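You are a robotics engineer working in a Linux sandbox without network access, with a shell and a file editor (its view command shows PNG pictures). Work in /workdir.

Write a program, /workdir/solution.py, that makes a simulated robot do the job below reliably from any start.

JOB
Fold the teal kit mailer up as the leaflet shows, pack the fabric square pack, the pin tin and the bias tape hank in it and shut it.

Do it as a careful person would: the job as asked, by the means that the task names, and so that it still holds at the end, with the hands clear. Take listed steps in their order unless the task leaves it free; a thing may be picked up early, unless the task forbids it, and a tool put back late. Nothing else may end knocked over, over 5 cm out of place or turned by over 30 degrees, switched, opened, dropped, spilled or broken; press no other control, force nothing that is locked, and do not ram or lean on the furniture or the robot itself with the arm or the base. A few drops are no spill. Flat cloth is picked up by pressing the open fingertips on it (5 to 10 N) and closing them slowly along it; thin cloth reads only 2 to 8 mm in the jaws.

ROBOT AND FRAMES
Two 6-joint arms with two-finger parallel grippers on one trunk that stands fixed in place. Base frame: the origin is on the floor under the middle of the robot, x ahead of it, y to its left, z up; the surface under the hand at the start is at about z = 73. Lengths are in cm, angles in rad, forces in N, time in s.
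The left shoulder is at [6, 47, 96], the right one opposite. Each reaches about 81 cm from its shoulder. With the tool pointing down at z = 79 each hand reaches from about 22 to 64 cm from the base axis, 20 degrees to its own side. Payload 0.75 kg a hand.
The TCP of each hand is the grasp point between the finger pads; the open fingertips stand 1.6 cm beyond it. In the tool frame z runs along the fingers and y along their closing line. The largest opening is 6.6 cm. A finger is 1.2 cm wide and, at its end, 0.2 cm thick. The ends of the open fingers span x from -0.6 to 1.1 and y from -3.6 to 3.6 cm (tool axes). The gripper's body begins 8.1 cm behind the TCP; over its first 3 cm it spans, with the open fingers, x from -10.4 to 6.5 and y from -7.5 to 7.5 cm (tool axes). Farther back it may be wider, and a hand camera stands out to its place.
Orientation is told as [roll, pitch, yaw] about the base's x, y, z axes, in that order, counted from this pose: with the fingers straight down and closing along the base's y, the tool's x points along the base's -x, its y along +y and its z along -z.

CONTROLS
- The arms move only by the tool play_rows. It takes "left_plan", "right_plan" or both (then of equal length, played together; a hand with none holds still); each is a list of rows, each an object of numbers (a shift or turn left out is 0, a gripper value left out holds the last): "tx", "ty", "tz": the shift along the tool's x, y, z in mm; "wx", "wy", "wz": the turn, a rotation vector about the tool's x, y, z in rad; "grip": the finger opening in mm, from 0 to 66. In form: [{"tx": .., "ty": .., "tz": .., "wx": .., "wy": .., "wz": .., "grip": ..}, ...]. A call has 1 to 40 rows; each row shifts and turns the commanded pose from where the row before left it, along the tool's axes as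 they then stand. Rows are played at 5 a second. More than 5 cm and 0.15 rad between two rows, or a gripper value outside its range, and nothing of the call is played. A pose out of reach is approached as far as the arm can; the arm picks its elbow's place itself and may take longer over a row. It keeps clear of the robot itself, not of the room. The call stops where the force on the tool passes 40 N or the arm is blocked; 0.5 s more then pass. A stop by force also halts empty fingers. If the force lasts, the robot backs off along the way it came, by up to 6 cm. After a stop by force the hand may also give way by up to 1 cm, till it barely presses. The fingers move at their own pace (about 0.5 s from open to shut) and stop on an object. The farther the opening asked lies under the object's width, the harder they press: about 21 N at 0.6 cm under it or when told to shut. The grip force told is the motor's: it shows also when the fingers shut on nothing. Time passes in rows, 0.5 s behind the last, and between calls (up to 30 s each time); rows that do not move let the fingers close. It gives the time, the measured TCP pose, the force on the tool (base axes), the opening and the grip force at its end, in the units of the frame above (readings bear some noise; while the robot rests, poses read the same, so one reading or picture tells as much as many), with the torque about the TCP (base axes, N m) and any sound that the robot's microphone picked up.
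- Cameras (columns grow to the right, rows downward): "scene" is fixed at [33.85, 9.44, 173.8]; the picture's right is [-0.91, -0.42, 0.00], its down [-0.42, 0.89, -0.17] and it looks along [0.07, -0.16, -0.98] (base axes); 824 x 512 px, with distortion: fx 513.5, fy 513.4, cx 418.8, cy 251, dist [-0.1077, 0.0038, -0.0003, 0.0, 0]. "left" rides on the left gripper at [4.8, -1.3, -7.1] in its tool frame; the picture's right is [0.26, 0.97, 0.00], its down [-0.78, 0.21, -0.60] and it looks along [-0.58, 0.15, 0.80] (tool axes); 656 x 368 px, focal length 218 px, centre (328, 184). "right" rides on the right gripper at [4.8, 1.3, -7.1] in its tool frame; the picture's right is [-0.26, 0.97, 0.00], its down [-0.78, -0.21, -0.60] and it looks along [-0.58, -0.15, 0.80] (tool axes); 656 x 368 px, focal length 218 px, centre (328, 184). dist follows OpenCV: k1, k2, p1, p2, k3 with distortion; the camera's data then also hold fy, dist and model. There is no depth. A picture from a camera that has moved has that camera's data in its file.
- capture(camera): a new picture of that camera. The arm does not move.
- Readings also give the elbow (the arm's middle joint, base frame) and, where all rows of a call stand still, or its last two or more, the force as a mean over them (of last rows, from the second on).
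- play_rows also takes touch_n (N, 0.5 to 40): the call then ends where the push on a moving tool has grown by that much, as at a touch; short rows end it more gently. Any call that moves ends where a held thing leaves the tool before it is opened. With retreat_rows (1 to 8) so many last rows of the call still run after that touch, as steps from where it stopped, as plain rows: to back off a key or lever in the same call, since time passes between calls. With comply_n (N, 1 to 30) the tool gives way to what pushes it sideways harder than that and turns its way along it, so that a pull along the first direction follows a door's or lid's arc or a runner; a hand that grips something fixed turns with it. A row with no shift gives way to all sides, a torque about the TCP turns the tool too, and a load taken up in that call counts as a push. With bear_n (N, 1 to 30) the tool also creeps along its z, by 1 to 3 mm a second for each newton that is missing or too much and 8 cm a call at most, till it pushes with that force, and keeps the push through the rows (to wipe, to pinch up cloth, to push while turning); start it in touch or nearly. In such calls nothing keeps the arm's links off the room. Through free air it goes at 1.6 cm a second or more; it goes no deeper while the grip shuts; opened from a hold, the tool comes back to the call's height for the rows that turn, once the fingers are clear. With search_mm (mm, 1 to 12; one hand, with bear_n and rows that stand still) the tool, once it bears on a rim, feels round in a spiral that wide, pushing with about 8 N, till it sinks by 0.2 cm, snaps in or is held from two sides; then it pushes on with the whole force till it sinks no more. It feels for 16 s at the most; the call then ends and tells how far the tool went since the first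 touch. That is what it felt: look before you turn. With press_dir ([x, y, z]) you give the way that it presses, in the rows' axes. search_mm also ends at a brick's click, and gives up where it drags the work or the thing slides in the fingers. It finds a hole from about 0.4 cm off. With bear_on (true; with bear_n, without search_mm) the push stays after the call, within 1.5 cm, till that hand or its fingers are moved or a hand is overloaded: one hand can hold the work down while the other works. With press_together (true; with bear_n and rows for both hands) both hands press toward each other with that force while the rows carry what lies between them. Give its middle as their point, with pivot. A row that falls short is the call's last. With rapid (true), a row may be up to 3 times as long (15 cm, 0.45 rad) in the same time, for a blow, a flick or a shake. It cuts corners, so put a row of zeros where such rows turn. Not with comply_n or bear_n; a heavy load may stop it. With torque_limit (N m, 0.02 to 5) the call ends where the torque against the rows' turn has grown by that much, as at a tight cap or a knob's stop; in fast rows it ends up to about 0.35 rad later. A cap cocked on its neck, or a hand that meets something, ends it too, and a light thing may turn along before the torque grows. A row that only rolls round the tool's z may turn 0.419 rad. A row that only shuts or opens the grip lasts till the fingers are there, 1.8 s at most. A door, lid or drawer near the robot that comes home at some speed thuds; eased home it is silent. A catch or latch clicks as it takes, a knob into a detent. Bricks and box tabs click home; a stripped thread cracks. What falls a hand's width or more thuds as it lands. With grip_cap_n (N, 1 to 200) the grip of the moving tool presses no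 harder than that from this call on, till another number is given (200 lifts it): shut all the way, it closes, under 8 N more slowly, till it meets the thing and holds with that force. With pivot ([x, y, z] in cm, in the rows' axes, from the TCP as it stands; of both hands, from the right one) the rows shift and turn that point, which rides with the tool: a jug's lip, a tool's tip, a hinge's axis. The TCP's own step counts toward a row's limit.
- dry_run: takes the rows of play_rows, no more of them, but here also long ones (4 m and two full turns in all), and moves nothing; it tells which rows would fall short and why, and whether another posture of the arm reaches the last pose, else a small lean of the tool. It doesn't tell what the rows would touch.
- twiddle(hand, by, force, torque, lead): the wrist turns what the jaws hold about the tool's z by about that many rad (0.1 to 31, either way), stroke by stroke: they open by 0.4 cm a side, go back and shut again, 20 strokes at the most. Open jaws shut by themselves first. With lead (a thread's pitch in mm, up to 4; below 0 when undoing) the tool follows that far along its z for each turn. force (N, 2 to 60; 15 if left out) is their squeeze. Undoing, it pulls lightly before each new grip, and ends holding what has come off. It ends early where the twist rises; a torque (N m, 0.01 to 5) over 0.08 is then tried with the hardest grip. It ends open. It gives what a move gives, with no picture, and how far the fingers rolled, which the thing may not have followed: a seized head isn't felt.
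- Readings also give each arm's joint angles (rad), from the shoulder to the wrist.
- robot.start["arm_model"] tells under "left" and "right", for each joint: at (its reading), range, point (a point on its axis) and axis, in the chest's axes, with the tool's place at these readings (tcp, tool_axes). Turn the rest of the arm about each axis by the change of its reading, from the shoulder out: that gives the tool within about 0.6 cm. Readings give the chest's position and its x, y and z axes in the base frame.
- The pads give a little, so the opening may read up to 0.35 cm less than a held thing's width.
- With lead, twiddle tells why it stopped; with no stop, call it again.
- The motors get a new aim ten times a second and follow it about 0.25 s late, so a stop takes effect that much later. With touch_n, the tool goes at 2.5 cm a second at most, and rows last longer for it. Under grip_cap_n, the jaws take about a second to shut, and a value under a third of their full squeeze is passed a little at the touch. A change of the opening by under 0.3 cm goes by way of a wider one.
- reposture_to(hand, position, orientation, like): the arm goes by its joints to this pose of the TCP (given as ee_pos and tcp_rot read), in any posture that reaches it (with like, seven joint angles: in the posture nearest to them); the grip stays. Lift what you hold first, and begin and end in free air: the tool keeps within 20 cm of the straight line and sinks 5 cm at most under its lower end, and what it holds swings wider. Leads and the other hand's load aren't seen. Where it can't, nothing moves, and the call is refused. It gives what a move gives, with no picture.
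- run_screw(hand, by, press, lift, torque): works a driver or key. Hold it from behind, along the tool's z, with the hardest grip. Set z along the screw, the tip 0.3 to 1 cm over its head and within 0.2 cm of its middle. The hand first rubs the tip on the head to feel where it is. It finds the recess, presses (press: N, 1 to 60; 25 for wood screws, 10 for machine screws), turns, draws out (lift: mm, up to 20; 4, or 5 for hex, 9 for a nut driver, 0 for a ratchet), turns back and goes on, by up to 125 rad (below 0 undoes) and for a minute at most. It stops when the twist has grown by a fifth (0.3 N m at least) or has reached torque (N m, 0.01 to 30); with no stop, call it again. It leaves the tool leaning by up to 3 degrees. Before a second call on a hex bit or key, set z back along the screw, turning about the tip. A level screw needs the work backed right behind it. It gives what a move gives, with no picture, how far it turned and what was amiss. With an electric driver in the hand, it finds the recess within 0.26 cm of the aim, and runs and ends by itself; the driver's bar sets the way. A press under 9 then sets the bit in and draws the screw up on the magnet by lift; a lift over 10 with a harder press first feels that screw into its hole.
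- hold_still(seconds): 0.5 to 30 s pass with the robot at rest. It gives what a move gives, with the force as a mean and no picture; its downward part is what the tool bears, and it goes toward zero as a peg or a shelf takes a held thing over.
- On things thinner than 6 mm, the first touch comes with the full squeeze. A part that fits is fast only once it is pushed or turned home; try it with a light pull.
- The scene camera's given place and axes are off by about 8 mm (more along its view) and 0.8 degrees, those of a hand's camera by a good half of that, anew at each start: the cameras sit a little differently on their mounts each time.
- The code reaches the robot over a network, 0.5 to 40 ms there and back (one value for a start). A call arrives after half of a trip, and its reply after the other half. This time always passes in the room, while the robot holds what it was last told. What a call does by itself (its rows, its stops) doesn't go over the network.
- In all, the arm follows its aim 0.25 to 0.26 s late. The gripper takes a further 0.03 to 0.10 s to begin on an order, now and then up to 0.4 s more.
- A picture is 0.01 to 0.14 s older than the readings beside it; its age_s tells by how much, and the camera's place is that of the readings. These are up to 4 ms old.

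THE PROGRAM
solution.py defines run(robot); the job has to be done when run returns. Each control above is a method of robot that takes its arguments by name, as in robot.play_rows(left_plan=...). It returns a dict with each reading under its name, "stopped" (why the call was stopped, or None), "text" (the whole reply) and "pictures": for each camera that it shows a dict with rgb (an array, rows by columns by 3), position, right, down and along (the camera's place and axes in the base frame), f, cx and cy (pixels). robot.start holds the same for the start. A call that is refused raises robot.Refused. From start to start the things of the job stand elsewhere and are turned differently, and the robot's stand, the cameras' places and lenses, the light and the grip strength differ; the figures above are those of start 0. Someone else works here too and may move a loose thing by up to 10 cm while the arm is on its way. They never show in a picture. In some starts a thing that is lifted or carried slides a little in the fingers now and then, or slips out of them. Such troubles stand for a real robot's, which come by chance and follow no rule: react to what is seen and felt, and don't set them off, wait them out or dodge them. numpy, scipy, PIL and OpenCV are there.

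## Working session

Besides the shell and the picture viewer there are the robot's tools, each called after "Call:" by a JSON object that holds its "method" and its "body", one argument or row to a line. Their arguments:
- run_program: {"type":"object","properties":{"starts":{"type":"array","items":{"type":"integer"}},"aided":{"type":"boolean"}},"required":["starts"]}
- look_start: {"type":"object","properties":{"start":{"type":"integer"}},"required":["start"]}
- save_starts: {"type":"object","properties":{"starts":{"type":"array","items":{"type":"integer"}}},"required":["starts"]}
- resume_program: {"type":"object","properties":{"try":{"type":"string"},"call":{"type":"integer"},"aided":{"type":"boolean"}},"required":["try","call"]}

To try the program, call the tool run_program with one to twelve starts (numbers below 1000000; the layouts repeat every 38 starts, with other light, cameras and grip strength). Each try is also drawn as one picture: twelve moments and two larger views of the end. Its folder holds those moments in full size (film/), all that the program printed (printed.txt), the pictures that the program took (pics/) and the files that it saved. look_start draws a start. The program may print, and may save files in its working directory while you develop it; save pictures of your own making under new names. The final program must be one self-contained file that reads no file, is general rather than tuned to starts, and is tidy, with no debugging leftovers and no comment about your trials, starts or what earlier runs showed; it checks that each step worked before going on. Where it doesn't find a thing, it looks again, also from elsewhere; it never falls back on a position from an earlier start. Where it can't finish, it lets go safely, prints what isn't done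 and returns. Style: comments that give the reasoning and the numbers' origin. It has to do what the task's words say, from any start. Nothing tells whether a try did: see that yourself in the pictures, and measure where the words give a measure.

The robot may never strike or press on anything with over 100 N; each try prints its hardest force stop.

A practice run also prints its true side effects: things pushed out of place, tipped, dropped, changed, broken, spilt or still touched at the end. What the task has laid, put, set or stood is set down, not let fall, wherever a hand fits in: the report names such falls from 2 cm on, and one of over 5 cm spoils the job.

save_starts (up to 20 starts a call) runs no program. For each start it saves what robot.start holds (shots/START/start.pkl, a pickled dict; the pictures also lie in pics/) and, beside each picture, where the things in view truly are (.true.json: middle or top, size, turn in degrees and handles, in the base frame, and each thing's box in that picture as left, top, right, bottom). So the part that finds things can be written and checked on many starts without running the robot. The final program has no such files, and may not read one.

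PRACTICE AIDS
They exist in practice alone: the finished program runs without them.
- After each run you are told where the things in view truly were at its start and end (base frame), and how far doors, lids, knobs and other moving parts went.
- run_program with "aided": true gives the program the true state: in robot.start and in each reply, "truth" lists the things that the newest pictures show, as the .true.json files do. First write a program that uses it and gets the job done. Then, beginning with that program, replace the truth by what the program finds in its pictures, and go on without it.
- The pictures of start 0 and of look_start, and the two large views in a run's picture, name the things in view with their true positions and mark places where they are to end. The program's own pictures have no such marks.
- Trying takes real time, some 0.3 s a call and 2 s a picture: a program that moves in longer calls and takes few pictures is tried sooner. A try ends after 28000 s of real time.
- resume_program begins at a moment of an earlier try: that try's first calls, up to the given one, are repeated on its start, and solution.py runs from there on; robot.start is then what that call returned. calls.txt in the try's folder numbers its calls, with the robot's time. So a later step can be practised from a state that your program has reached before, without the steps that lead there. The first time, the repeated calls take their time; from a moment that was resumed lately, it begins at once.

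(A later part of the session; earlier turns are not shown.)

View /workdir/tmp/top1.png

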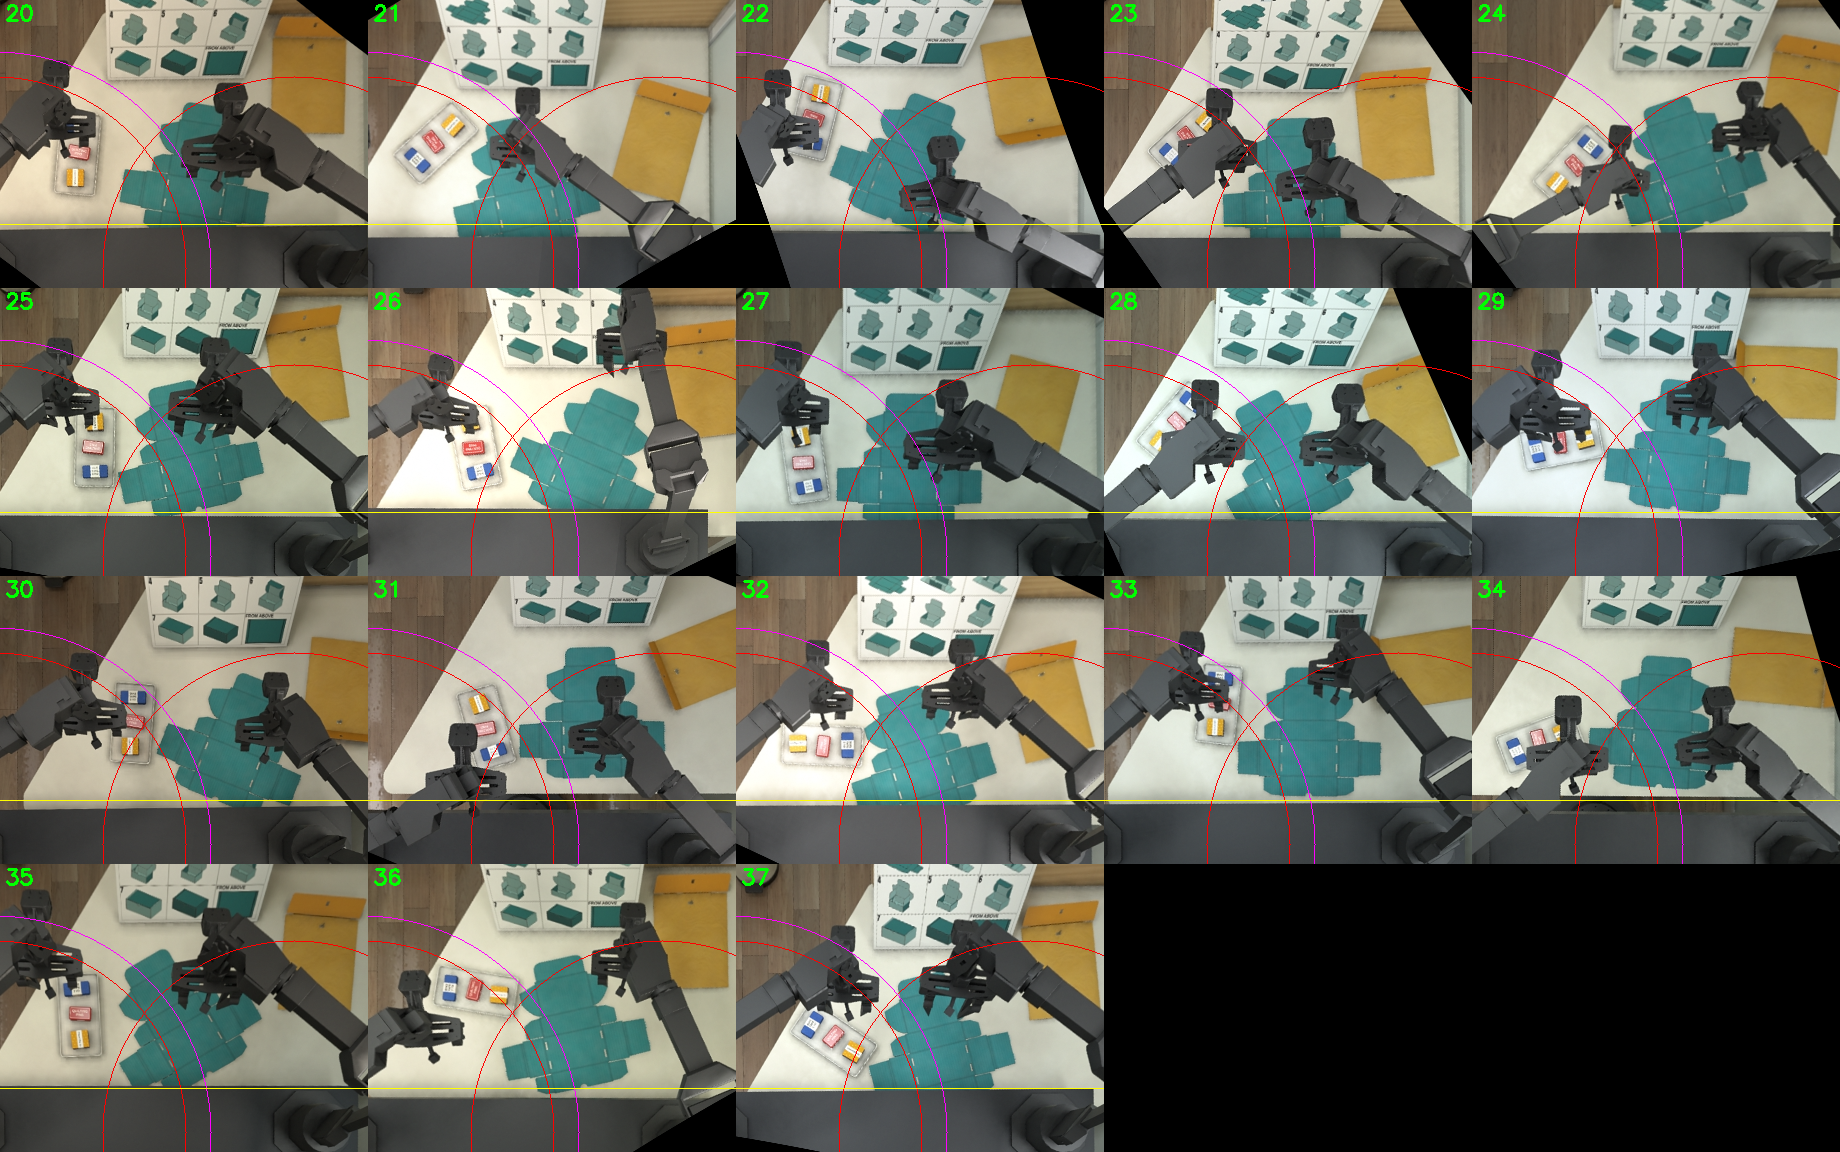

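```bash
cd /workdir; ls; ls dev an tmp runs; cat dev/lib0.py; cat dev/e1.py
```

```text
an
dev
pics
runs
shots
solution.py
start0
tmp
an:
cal.pkl
cal.py
fr.py
fr2.py
fr3.py
half.json
kin.py
lay.py
vis.py

dev:
e1.py
lib0.py

runs:
003_start0
004_start0
005_start0
006_start0
007_start16
008_start16
009_start16
010_start16
011_start16
012_start16
013_start16
014_start16
015_start16
016_start16
017_start16
018_start16
019_start16
020_start12
020_start16
020_start18

tmp:
a.png
b.png
last.sh
ls.py
m0.png
m18.png
m27.png
m36.png
m9.png
mont.py
mosaic.png
rect.py
top.py
top0.png
top1.png
import numpy as np, cv2, json, pickle, time
from scipy.spatial.transform import Rotation as Rot
np.set_printoptions(precision=2, suppress=True, linewidth=160)
R0 = np.diag([-1., 1., -1.])
A = lambda *a: np.array(a if len(a) > 1 else a[0], float)
def unit(v): return A(v) / np.linalg.norm(v)
def rpy2R(r): return Rot.from_euler('xyz', r).as_matrix() @ R0
def R2rpy(R): return Rot.from_matrix(R @ R0.T).as_euler('xyz')
def rotv(v): return Rot.from_rotvec(v).as_matrix()
def Rx(d): return rotv([np.radians(d), 0, 0])
def Ry(d): return rotv([0, np.radians(d), 0])
def Rz(d): return rotv([0, 0, np.radians(d)])
def ori(yaw=0, du=0, dv=0):
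    """tool turned by yaw about the vertical, then leaned so that its body moves toward +u by du deg, +v by dv deg"""
    return rotv(np.radians([-dv, du, 0])) @ Rz(yaw) @ R0
TIP = A(0, 0, 1.6)
class Bot:
    def __init__(s, robot):
        s.r = robot; s.last = robot.start
        s.cmd = {h: s.pose(h) for h in ('left', 'right')}
        s.O = np.zeros(3); s.B = np.eye(3); s.verbose = True; s.pt = {'left': TIP, 'right': TIP}
    def frame(s, o, deg): s.O = A(o); s.B = Rz(deg)
    def pose(s, h): return np.array(s.last[h + '_ee_pos']), rpy2R(s.last[h + '_tcp_rot'])
    def tip(s, h, cmd=False):
        p, R = s.cmd[h] if cmd else s.pose(h); return s.B.T @ (p + R @ s.pt[h] - s.O), s.B.T @ R
    def expand(s, h, pts, step):
        p0, Ra = s.tip(h, True); out = []
        for w in pts:
            p = A(w[0]); R = Ra if len(w) < 2 or w[1] is None else w[1]; g = w[2] if len(w) > 2 else None
            rv = Rot.from_matrix(Ra.T @ R).as_rotvec()
            n = int(max(1, np.ceil(np.linalg.norm(p - p0) / step - 1e-6), np.ceil(np.linalg.norm(rv) / .13)))
            for i in range(1, n + 1): out.append((p0 + (p - p0) * i / n, Ra @ rotv(rv * i / n), g))
            p0, Ra = p, R
        return out
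    def play(s, paths, step=3., **kw):
        ex = {h: s.expand(h, p, step) for h, p in paths.items()}
        n = max(len(e) for e in ex.values())
        for e in ex.values(): e += [e[-1]] * (n - len(e))
        for k in range(0, n, 40):
            plans = {}
            for h, e in ex.items():
                pc, Rc = s.cmd[h]; rows = []
                for p, R, g in e[k:k + 40]:
                    R = s.B @ R; p = s.O + s.B @ p - R @ s.pt[h]
                    d = Rc.T @ (p - pc) * 10; w = Rot.from_matrix(Rc.T @ R).as_rotvec()
                    row = dict(zip(('tx', 'ty', 'tz', 'wx', 'wy', 'wz'), map(float, [*d, *w])))
                    if g is not None: row['grip'] = float(g)
                    rows.append(row); pc, Rc = p, R
                plans[h + '_plan'] = rows; s.cmd[h] = (pc, Rc)
            s.last = s.r.play_rows(**plans, **kw)
            notes = [l for l in s.last['text'].split('\n') if not any(k in l for k in ('ee_pos','tcp_rot','ft_force','moment','grip_w','finger_f','joint angles','joints allow','elbow:','chest','mean force','stops so far')) and not l.startswith('t: ')]
            for h in ex:
                if s.verbose:
                    q, Q = s.tip(h); p, R = s.tip(h, True)
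                    print(f"{s.last['t']:.1f}", h[0], p, 'err', q - p, 'rot', np.degrees(Rot.from_matrix(Q @ R.T).as_rotvec()).round(0), 'F', s.B.T @ A(s.last[h + '_ft_force']), 'g', s.last[h + '_grip_width'], *notes, s.tr(s.last))
                if s.last['stopped'] or any(h in l and ('reach' in l or 'clear' in l) for l in notes): s.cmd[h] = s.pose(h)
            if s.last['stopped']: break
        return s.last
    def go(s, h, *pts, **kw): return s.play({h: pts}, **kw)
    def look(s, cam='scene'):
        r = s.r.capture(camera=cam); s.show(r); return r
    def show(s, r): print('   TRUTH', s.tr(r))
    def tr(s, r):
        o = ''
        for t in r.get('truth') or []:
            n = t['name'].replace('teal kit mailer', '').strip()
            if 'now' in t:
                if abs(t['now']) > .5: o += ''.join(w[0] for w in n.split()).upper() + f"={t['now']:.0f} "
            elif n == '': o += f"|B {(s.B.T @ (A(t['centre']) - s.O)).round(1)} {t['yaw'] + 90:.0f} {t['tilt']}| "
        return o
L1, L2, L3 = 30.58, 30.0, 20.0
def ik(h, p, R):
    """joint angles (yaw, shoulder, elbow, forearm roll, wrist pitch, tool roll) for a TCP pose, and reach margin"""
    S = A(6, 47 if h == 'left' else -47, 96); w = p - R[:, 2] * L3 - S
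    r, z = np.hypot(w[0], w[1]), w[2]; az = np.arctan2(w[1], w[0]); d = np.hypot(r, z)
    rmax = 30.2 + np.sqrt(max(0, 30 ** 2 - (z - 4.6) ** 2)) if z < 9 else np.sqrt(max(0, 60.4 ** 2 - z * z))
    d = min(d, L1 + L2 - .01)
    up = np.arctan2(z, r) + np.arccos((L1 ** 2 + d * d - L2 ** 2) / (2 * L1 * d))
    fo = np.arctan2(z, r) - np.arccos((L2 ** 2 + d * d - L1 ** 2) / (2 * L2 * d))
    F = rotv([0, 0, az]) @ rotv([0, -fo, 0])
    t = F.T @ R[:, 2]
    pitch = np.arccos(np.clip(t[0], -1, 1)); roll = np.arctan2(t[1], -t[2])
    G = F @ rotv([roll, 0, 0]) @ rotv([0, pitch, 0])
    y = G.T @ R[:, 1]
    return np.degrees([az, np.pi / 2 - up, fo, roll, pitch, np.arctan2(y[2], y[1])]), rmax - r
def run(robot):
    b = Bot(robot); b.verbose = False
    T = [t for t in robot.start['truth'] if t['name'] == 'teal kit mailer'][0]
    b.frame([*T['centre'][:2], 73], 0); rng = np.random.default_rng(1); log = []
    play = robot.play_rows
    class Rb:
        def play_rows(s, **kw):
            r = play(**kw); log.append(('play', kw, {k: v for k, v in r.items() if k not in ('pictures', 'truth')})); return r
    b.r = Rb(); log.append(('start', None, {k: v for k, v in robot.start.items() if k != 'pictures'}))
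    def cap(c): log.append(('pic', c, robot.capture(camera=c)['pictures'][c]))
    park = {'left': A(30, 28, 98), 'right': A(28, -42, 98)}
    for h in ('right', 'left'):
        o = 'left' if h == 'right' else 'right'; sg = 1 if h == 'left' else -1
        b.go(o, (park[o] - b.O, ori(0), 66), step=4)
        if h == 'left': b.go(h, (park[h] - b.O, ori(0), 66), step=4); cap('scene')
        n = 0
        while n < 14:
            p = A(rng.uniform(-4, 10), sg * rng.uniform(-6, 18), rng.uniform(4, 12))
            R = ori(rng.uniform(-100, 100), rng.uniform(-30, 25), sg * rng.uniform(-20, 45))
            q, m = ik(h, b.O + p - R @ TIP, R)
            if m < 1.5 or abs(q[3]) > 80 or abs(q[5]) > 150 or q[4] > 115 or b.O[0] + p[0] < 30 or p[2] - 10.4 * abs(R[2, 0]) - 9.7 * R[2, 2] < 4: continue
            n += 1
            b.go(h, (p, R), step=4); cap(h)
            for k in range(2): b.go(h, (p + rng.uniform(-1, 1, 3) * rng.choice([.4, 1.2]), R), step=1)
    pickle.dump(log, open('log.pkl', 'wb'))
```

```bash
cd /workdir; cat an/kin.py; cat an/vis.py; cat an/cal.py; cat an/lay.py; cat tmp/last.sh tmp/mont.py
```

```text
import sys; sys.path.insert(0,'/workdir/dev')
from lib0 import *
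def rx(a): c,s=np.cos(a),np.sin(a); return np.array([[1,0,0],[0,c,-s],[0,s,c]])
def ry(a): c,s=np.cos(a),np.sin(a); return np.array([[c,0,s],[0,1,0],[-s,0,c]])
def rz(a): c,s=np.cos(a),np.sin(a); return np.array([[c,-s,0],[s,c,0],[0,0,1]])
OFF=np.arctan2(5.955,30); LU=np.hypot(5.955,30); LT=20.0
TOOL=np.array([[0,0,1.],[0,1,0],[-1,0,0]])  # last link axes -> tool
def myq(h,r):
    q=np.array(r[h+'_joint angles'])[[0,1,3,4,5,6]]
    return q*([1,1,1,1,1,1] if h=='right' else [-1,1,1,-1,1,-1])
def fk(h,q,full=False):
    S=A(6,47 if h=='left' else -47,96)
    R1=rz(q[0]); R2=R1@ry(q[1]); E=S+R2@A(5.955,0,30); R3=R2@ry(q[2]-np.pi/2); W=E+R3@A(30,0,0)
    R4=R3@rx(q[3]); R5=R4@ry(q[4]); R6=R5@rx(q[5]); p=W+R5@A(LT,0,0)
    if full: return p,R6@TOOL,np.array([S,S,E,W,W,W]),np.array([R1[:,2],R1[:,1],R1[:,1],R3[:,0],R4[:,1],R5[:,0]])
    return p,R6@TOOL
def ikq(h,p,R):
    S=A(6,47 if h=='left' else -47,96); w=p-R[:,2]*LT-S
    r,z=np.hypot(w[0],w[1]),w[2]; az=np.arctan2(w[1],w[0]); d=min(np.hypot(r,z),LU+30-.01)
    up=np.arctan2(z,r)+np.arccos((LU**2+d*d-900)/(2*LU*d)); fo=np.arctan2(z,r)-np.arccos((900+d*d-LU**2)/(60*d))
    F=rz(az)@ry(-fo); t=F.T@R[:,2]
    pitch=np.arccos(np.clip(t[0],-1,1)); roll=np.arctan2(t[1],-t[2])
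    y=(F@rx(roll)@ry(pitch)).T@R[:,1]
    q1=np.pi/2-up-OFF
    return A(az,q1,np.pi/2-fo-q1,roll,pitch,np.arctan2(y[2],y[1]))
def replay(log):
    """yields per play: hand, commanded pose path, reply"""
    st=log[0][2]; cmd={h:(A(st[h+'_ee_pos']),rpy2R(st[h+'_tcp_rot'])) for h in ('left','right')}
    for k,kw,r in log[1:]:
        if k!='play': continue
        for h in cmd:
            if h+'_plan' in kw:
                p,R=cmd[h]; path=[(p,R)]
                for w in kw[h+'_plan']:
                    p=p+R@A(w['tx'],w['ty'],w['tz'])/10; R=R@rotv([w['wx'],w['wy'],w['wz']]); path.append((p,R))
                cmd[h]=(p,R); bad='reach' in r['text'].replace('joints allow','') or r['stopped']
                if bad: cmd[h]=(A(r[h+'_ee_pos']),rpy2R(r[h+'_tcp_rot']))
                yield h,path,r,bad
if __name__=='__main__':
    np.set_printoptions(precision=3)
    for s in (16,18,12):
        log=pickle.load(open(f'/workdir/runs/020_start{s}/log.pkl','rb')); E=[]
        for h,path,r,bad in replay(log):
            p,R=fk(h,myq(h,r)); E.append([*(p-r[h+'_ee_pos']),*Rot.from_matrix(R.T@rpy2R(r[h+'_tcp_rot'])).as_rotvec(),*(R.T@(p-r[h+'_ee_pos']))])
            if bad: print(s,h,[l for l in r['text'].split('\n') if 'reach' in l])
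        print(np.mean(E,0),np.std(E,0))
    np.set_printoptions(precision=0)
    for h,path,r,bad in list(replay(log))[1:22]:
        Q=np.array([ikq(h,*x) for x in path]); print(h,1000*(Q[-1]-Q[0]),1000*(myq(h,r)-Q[-1]))
from kin import *
from scipy.ndimage import map_coordinates
def teal(rgb):
    f=cv2.GaussianBlur(rgb.astype(np.float32),(0,0),.6)
    return (f[...,1]-f[...,0])/(f[...,1]+f[...,0]+25)
def proj(c,Rc,pc,P):
    d=(P-pc)@Rc; z=d[...,2]; x=d[...,0]/z; y=d[...,1]/z
    if 'dist' in c:
        k1,k2,p1,p2,k3=c['dist']; r=x*x+y*y; f=1+k1*r+k2*r*r+k3*r**3
        x,y=x*f+2*p1*x*y+p2*(r+2*x*x), y*f+p1*(r+2*y*y)+2*p2*x*y
    return np.stack([c['cx']+c['f']*x-.5,c['cy']+c.get('fy',c['f'])*y-.5],-1),z
def campose(c):
    R=np.stack([c['right'],c['down'],c['along']],1); return Rot.from_matrix(R).as_matrix(),A(c['position'])
try: HALF=json.load(open('/workdir/an/half.json'))
except: HALF=[[(-11.85,1.3),(-11.85,9)],[(-11.6,9.2),(-11.6,12.3),(-10.3,14.1),(-6.4,14.1)],[(-5.3,16.5),(-5,22.4),(5,22.4),(5.3,16.5)],[(6.4,14.1),(10.3,14.1),(11.6,12.3)],[(17,13.55),(20.5,13.55)],[(23.3,7.7),(26.7,7.7)],[(28.7,5.7),(28.7,0)]]
def samples(step=.4):
    P=[];N=[];I=[];k=0
    for ch in HALF:
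        for a,b in zip(ch,ch[1:]):
            a,b=A(a),A(b); L=np.linalg.norm(b-a); d=(b-a)/L; n=A(-d[1],d[0])
            for t in np.arange(.2,L-.15,step):
                for s in (1,-1): P.append([*((a+d*t)*[1,s]),.3]); N.append([*(n*[1,s]),0]); I.append((k,t/L))
            k+=1
    return np.array(P),np.array(N),np.array(I)
def match(c,T,Rc,pc,P,N,w):
    q,z=proj(c,Rc,pc,P); q2,_=proj(c,Rc,pc,P+.05*np.cross([0,0,1],N)); q3,_=proj(c,Rc,pc,P+.05*N)
    t=q2-q; n=np.stack([t[:,1],-t[:,0]],1); n/=np.linalg.norm(n,axis=1)[:,None]; n*=np.sign(((q3-q)*n).sum(1))[:,None]
    s=np.arange(-w-2,w+2.1,.5); X=q[:,None]+s[None,:,None]*n[:,None]
    ok=(z>3)&(X.min((1,2))>1)&(X[...,0].max(1)<T.shape[1]-2)&(X[...,1].max(1)<T.shape[0]-2)
    pr=map_coordinates(T,[X[...,1],X[...,0]],order=1); G=map_coordinates(c['G'],[X[...,1],X[...,0]],order=1); Rr=map_coordinates(c['R'],[X[...,1],X[...,0]],order=1)
    g=(pr[:,:-8]-pr[:,8:])*(Rr[:,8:]>Rr[:,:-8]+8); i=g.argmax(1); j=np.arange(len(P)); ok&=g[j,i]>.15
    # half level of the linear colour difference
    D=G-Rr; off=np.zeros(len(P))
    for k in np.where(ok)[0]:
        d=D[k,i[k]:i[k]+9]; off[k]=s[i[k]]+.5*(np.clip((d-d[-1])/(d[0]-d[-1]+1e-6),0,1).sum()-.5)
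    return q+off[:,None]*n,n,ok
def fit(c,P,N,ws=(30,20,12,7,4,3,3)):
    T=teal(c['rgb']); c['G']=c['rgb'][...,1].astype(float); c['R']=c['rgb'][...,0].astype(float); Rc,pc=campose(c); R_0,p_0=Rc,pc; x=np.zeros(6); ctr=P.mean(0)
    def pose(x): d=rotv(x[:3]/50); return d@R_0, p_0+x[3:]
    for w in ws:
        m,n,ok=match(c,T,*pose(x),P,N,w)
        for it in range(4):
            r=lambda x:((proj(c,*pose(x),P[ok])[0]-m[ok])*n[ok]).sum(1)
            r0=r(x); J=np.stack([(r(x+e*1e-3)-r0)/1e-3 for e in np.eye(6)],1); W=1/(1+(r0/(w/4))**2)/(w/3)**2
            H=J.T@(J*W[:,None])+np.eye(6)*.3; x=x-np.linalg.solve(H,J.T@(W*r0)+.3*x)
    r0=r(x); return (*pose(x),r0,ok,m,np.linalg.inv(H))
def load(s):
    log=pickle.load(open(f'/workdir/runs/020_start{s}/log.pkl','rb')); T=[t for t in log[0][2]['truth'] if t['name']=='teal kit mailer'][0]
    out=[]
    for k,a,r in log:
        if k=='pic': out.append((a,r,last))
        else: last=r
    return out,A(*T['centre'][:2],73),Rz(T['yaw']+90)
def rect(c,Rc,pc,O,B,s=32):
    U,V=np.meshgrid(np.arange(30,-13,-1/s),np.arange(24,-24,-1/s),indexing='ij'); q,z=proj(c,Rc,pc,O+np.stack([U,V,0*U+.3],-1)@B.T)
    q[z<1]=-9; q=q.astype(np.float32); return cv2.remap(c['rgb'][...,::-1],q[...,0],q[...,1],cv2.INTER_LINEAR),z
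if __name__=='__main__':
    P,N,I=samples(); ims=[]; num=0; den=0
    for s in (16,18):
        pics,O,B=load(s)
        for h,c,r in pics:
            Rc,pc,res,ok,m,C=fit(c,O+P@B.T,N@B.T); R_0,p_0=campose(c)
            print(s,h,ok.sum(),'%.2f'%np.median(abs(res)),pc-p_0,np.degrees(Rot.from_matrix(Rc@R_0.T).as_rotvec()),np.sqrt(np.diag(C))[3:])
            im=c['rgb'][...,::-1].copy(); q,z=proj(c,Rc,pc,O+P@B.T)
            for a in q[z>2]: cv2.circle(im,tuple(np.clip(a,-999,999).round().astype(int).tolist()),1,(0,0,255),-1)
            if h!='scene':
                ims.append(im)
                if np.median(abs(res))<.7 and ok.sum()>60:
                    o,z=rect(c,Rc,pc,O,B); 
                    w=(o[...,1]>62).astype(np.uint8); w=(cv2.erode(cv2.morphologyEx(w,cv2.MORPH_CLOSE,np.ones((21,21))),np.ones((9,9)))/np.maximum(z,5)**4).astype(np.float32)
                    num=num+o*w[...,None]; den=den+w
    cv2.imwrite('../tmp/a.png',np.vstack([np.hstack(ims[3*r:3*r+3]) for r in range(4)]))
    o=(num/(den[...,None]+1e-12)).astype(np.uint8); cv2.imwrite('../tmp/mosaic.png',o)
from vis import *
from scipy.optimize import least_squares
import os
P,N,I=samples()
if not os.path.exists('cal.pkl'):
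    D={}
    for s in (16,18,12):
        pics,O,B=load(s); D[s]=[]
        for h,c,r in pics:
            Rc,pc,res,ok,m,C=fit(c,O+P@B.T,N@B.T); R_0,p_0=campose(c)
            if h!='scene' and np.median(abs(res))<.5 and ok.sum()>50: D[s].append((h,myq(h,r),R_0,p_0,Rc,pc,C,O,r))
    pickle.dump(D,open('cal.pkl','wb'))
D=pickle.load(open('cal.pkl','rb'))
def grav(h,q):
    p,R,P,Ax=fk(h,q,True); g=A(0,0,-1); E,W=P[2],P[3]; out=np.zeros((6,4))
    for j in range(6):
        m=lambda v: Ax[j]@np.cross(v,g)/30
        out[j]=[m(E-P[j]) if j<2 else 0, m(W-E) if j<3 else 0, m(R[:,2]*10), m(R[:,0]*10)]
    return out@[1.81,1.28,1,-.15]
for s in D:
  for h in ('right','left'):
    L=[d for d in D[s] if d[0]==h]
    if s==12 and h=='left': L=L[:6]
    for name,sg in (('off',0),('off+flex',1)):
        def f(x,full=False):
            res=[];tip=[];raw=[]
            for _,q,R_0,p_0,Rc,pc,C,O,r in L:
                p,R=fk(h,q); Rm=R.T@R_0; pm=R.T@(p_0-p); g=grav(h,q)
                p2,R2=fk(h,q+np.radians(x[:6]+sg*(x[12:18]*g+x[18:24]*np.tanh(g*30))))
                Rp=R2@rotv(np.radians(x[6:9]))@Rm; pp=p2+R2@(pm+x[9:12]); Y=Rz(x[24]); Rp=Y@Rp; pp=O+Y@(pp-O)
                e=np.r_[Rot.from_matrix(Rp@Rc.T).as_rotvec()*50,pp-pc]; res.append(np.linalg.cholesky(np.linalg.inv(C+np.diag([.2**2]*3+[.05**2]*3))).T@e)
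                tp=p2+R2@TIP; tip.append(np.r_[Rc@Rp.T@(O+Y@(tp-O)-pp)+pc-(O+Y@(tp-O)),np.degrees(e[:3]/50)]); raw.append(tp-p-R@TIP)
            if full: return np.array(tip),np.array(raw)
            return np.r_[np.ravel(res),x[:6]/1.5,x[6:9]/.4,x[9:12]/.25,x[12:24]/1,x[24]/.3]
        o=least_squares(f,np.zeros(25),loss='soft_l1',f_scale=2); x=o.x; t,raw=f(x,True)
        print(s,h,len(L),name,'cost %.0f'%o.cost,'res',t.std(0),'raw',raw.mean(0),raw.std(0)); print('    q',x[:6],'cam',x[6:12]); 
        if sg: print('    flex',x[12:18],'lash',x[18:24])
from vis import *
def layouts():
    out=[]
    for i in range(38):
        T={}
        for c in ('scene','left','right'):
            for t in json.load(open(f'../shots/{i}/pics/000_{c}.true.json'))['things']: T.setdefault(t['name'],t)
        b=T['teal kit mailer']; it=[T[n] for n in ('fabric square pack','pin tin','bias tape hank') if n in T]
        if 'notions tray' in T: t=T['notions tray']; tr=(*t['centre'][:2],t['yaw'])
        else: tr=(*np.mean([t['centre'][:2] for t in it],0),it[0]['yaw']-4)
        out.append(((*b['centre'][:2],b['yaw']+90),tr,it))
    return out
def poly(c,pts): return np.array(c[:2])+np.array(pts)@Rz(c[2])[:2,:2].T
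def box(u0,u1,v0,v1): return [(u0,v0),(u1,v0),(u1,v1),(u0,v1)]
def hit(a,b): return cv2.intersectConvexConvex(a.astype(np.float32),b.astype(np.float32))[0]>1e-3
if __name__=='__main__':
  for i,(b,tr,it) in enumerate(layouts()):
    T=poly(tr,box(-6.75,6.75,-13,13)); o=f'{i:2d} {b} tray {np.round(tr)} '
    for name,parts in (('flat',[box(-5.8,5.8,-22.6,22.6),box(-11.9,21,-14.1,14.1)]),('flap',[box(-5.8,5.8,-22.6,16.6),box(-11.9,21,-14.1,14.1)]),('up',[box(-5.8,5.8,-22.6,16.6),box(-11.9,6.5,-14.1,14.1)])):
        best=None
        for y in np.arange(b[1]-3,1,1.):
            c=(32,y,0)
            if any(hit(poly(c,p),T) for p in parts): break
            best=y
        o+=f'| {name} {best if best is None else round(best)} '
    print(o)
#!/bin/bash
cut -c1-${1:-260} $(ls -d /workdir/runs/* | tail -1)/printed.txt
import sys,glob,os
from PIL import Image, ImageDraw
# mont.py [run] [filter] [cols] [scale] [from] [to]
a=sys.argv[1:]+[None]*6
d=sorted(glob.glob('/workdir/runs/*'))[-1] if a[0] in (None,'-') else sorted(glob.glob(f'/workdir/runs/{a[0]}*'))[0]
fl=sorted(f for f in glob.glob(d+'/pics/*.png') if (a[1] in (None,'-') or a[1] in os.path.basename(f)) and not os.path.basename(f).startswith('000'))
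fl=fl[int(a[4] or 0):int(a[5] or 999)]
c=int(a[2] or 3); s=float(a[3] or 1); w,h=int(656*s),int(368*s)
W=Image.new('RGB',(w*c,h*((len(fl)+c-1)//c)))
for j,f in enumerate(fl):
    im=Image.open(f).convert('RGB')
    if 'scene' in f:
        import json,numpy as np
        cam=json.load(open(f[:-3]+'json')); ctr=np.array(eval(os.environ.get('CTR','[38,-14,78]')))
        q=ctr-cam['position']; z=q@cam['along']; x=cam['cx']+cam['f']*(q@cam['right'])/z; y=cam['cy']+cam['f']*(q@cam['down'])/z
        ang=np.degrees(np.arctan2(cam['right'][0],-cam['down'][0])); k=float(os.environ.get('Z',200))
        im=im.rotate(ang,Image.BICUBIC,center=(x,y)).crop((x-k,y-k*368/656,x+k,y+k*368/656))
    else: im=im.rotate(180)
    im=im.resize((w,h),Image.LANCZOS); ImageDraw.Draw(im).text((3,3),os.path.basename(f),fill=(255,255,0)); W.paste(im,(w*(j%c),h*(j//c)))
W.save('/workdir/tmp/a.png'); print(d,len(fl))
```

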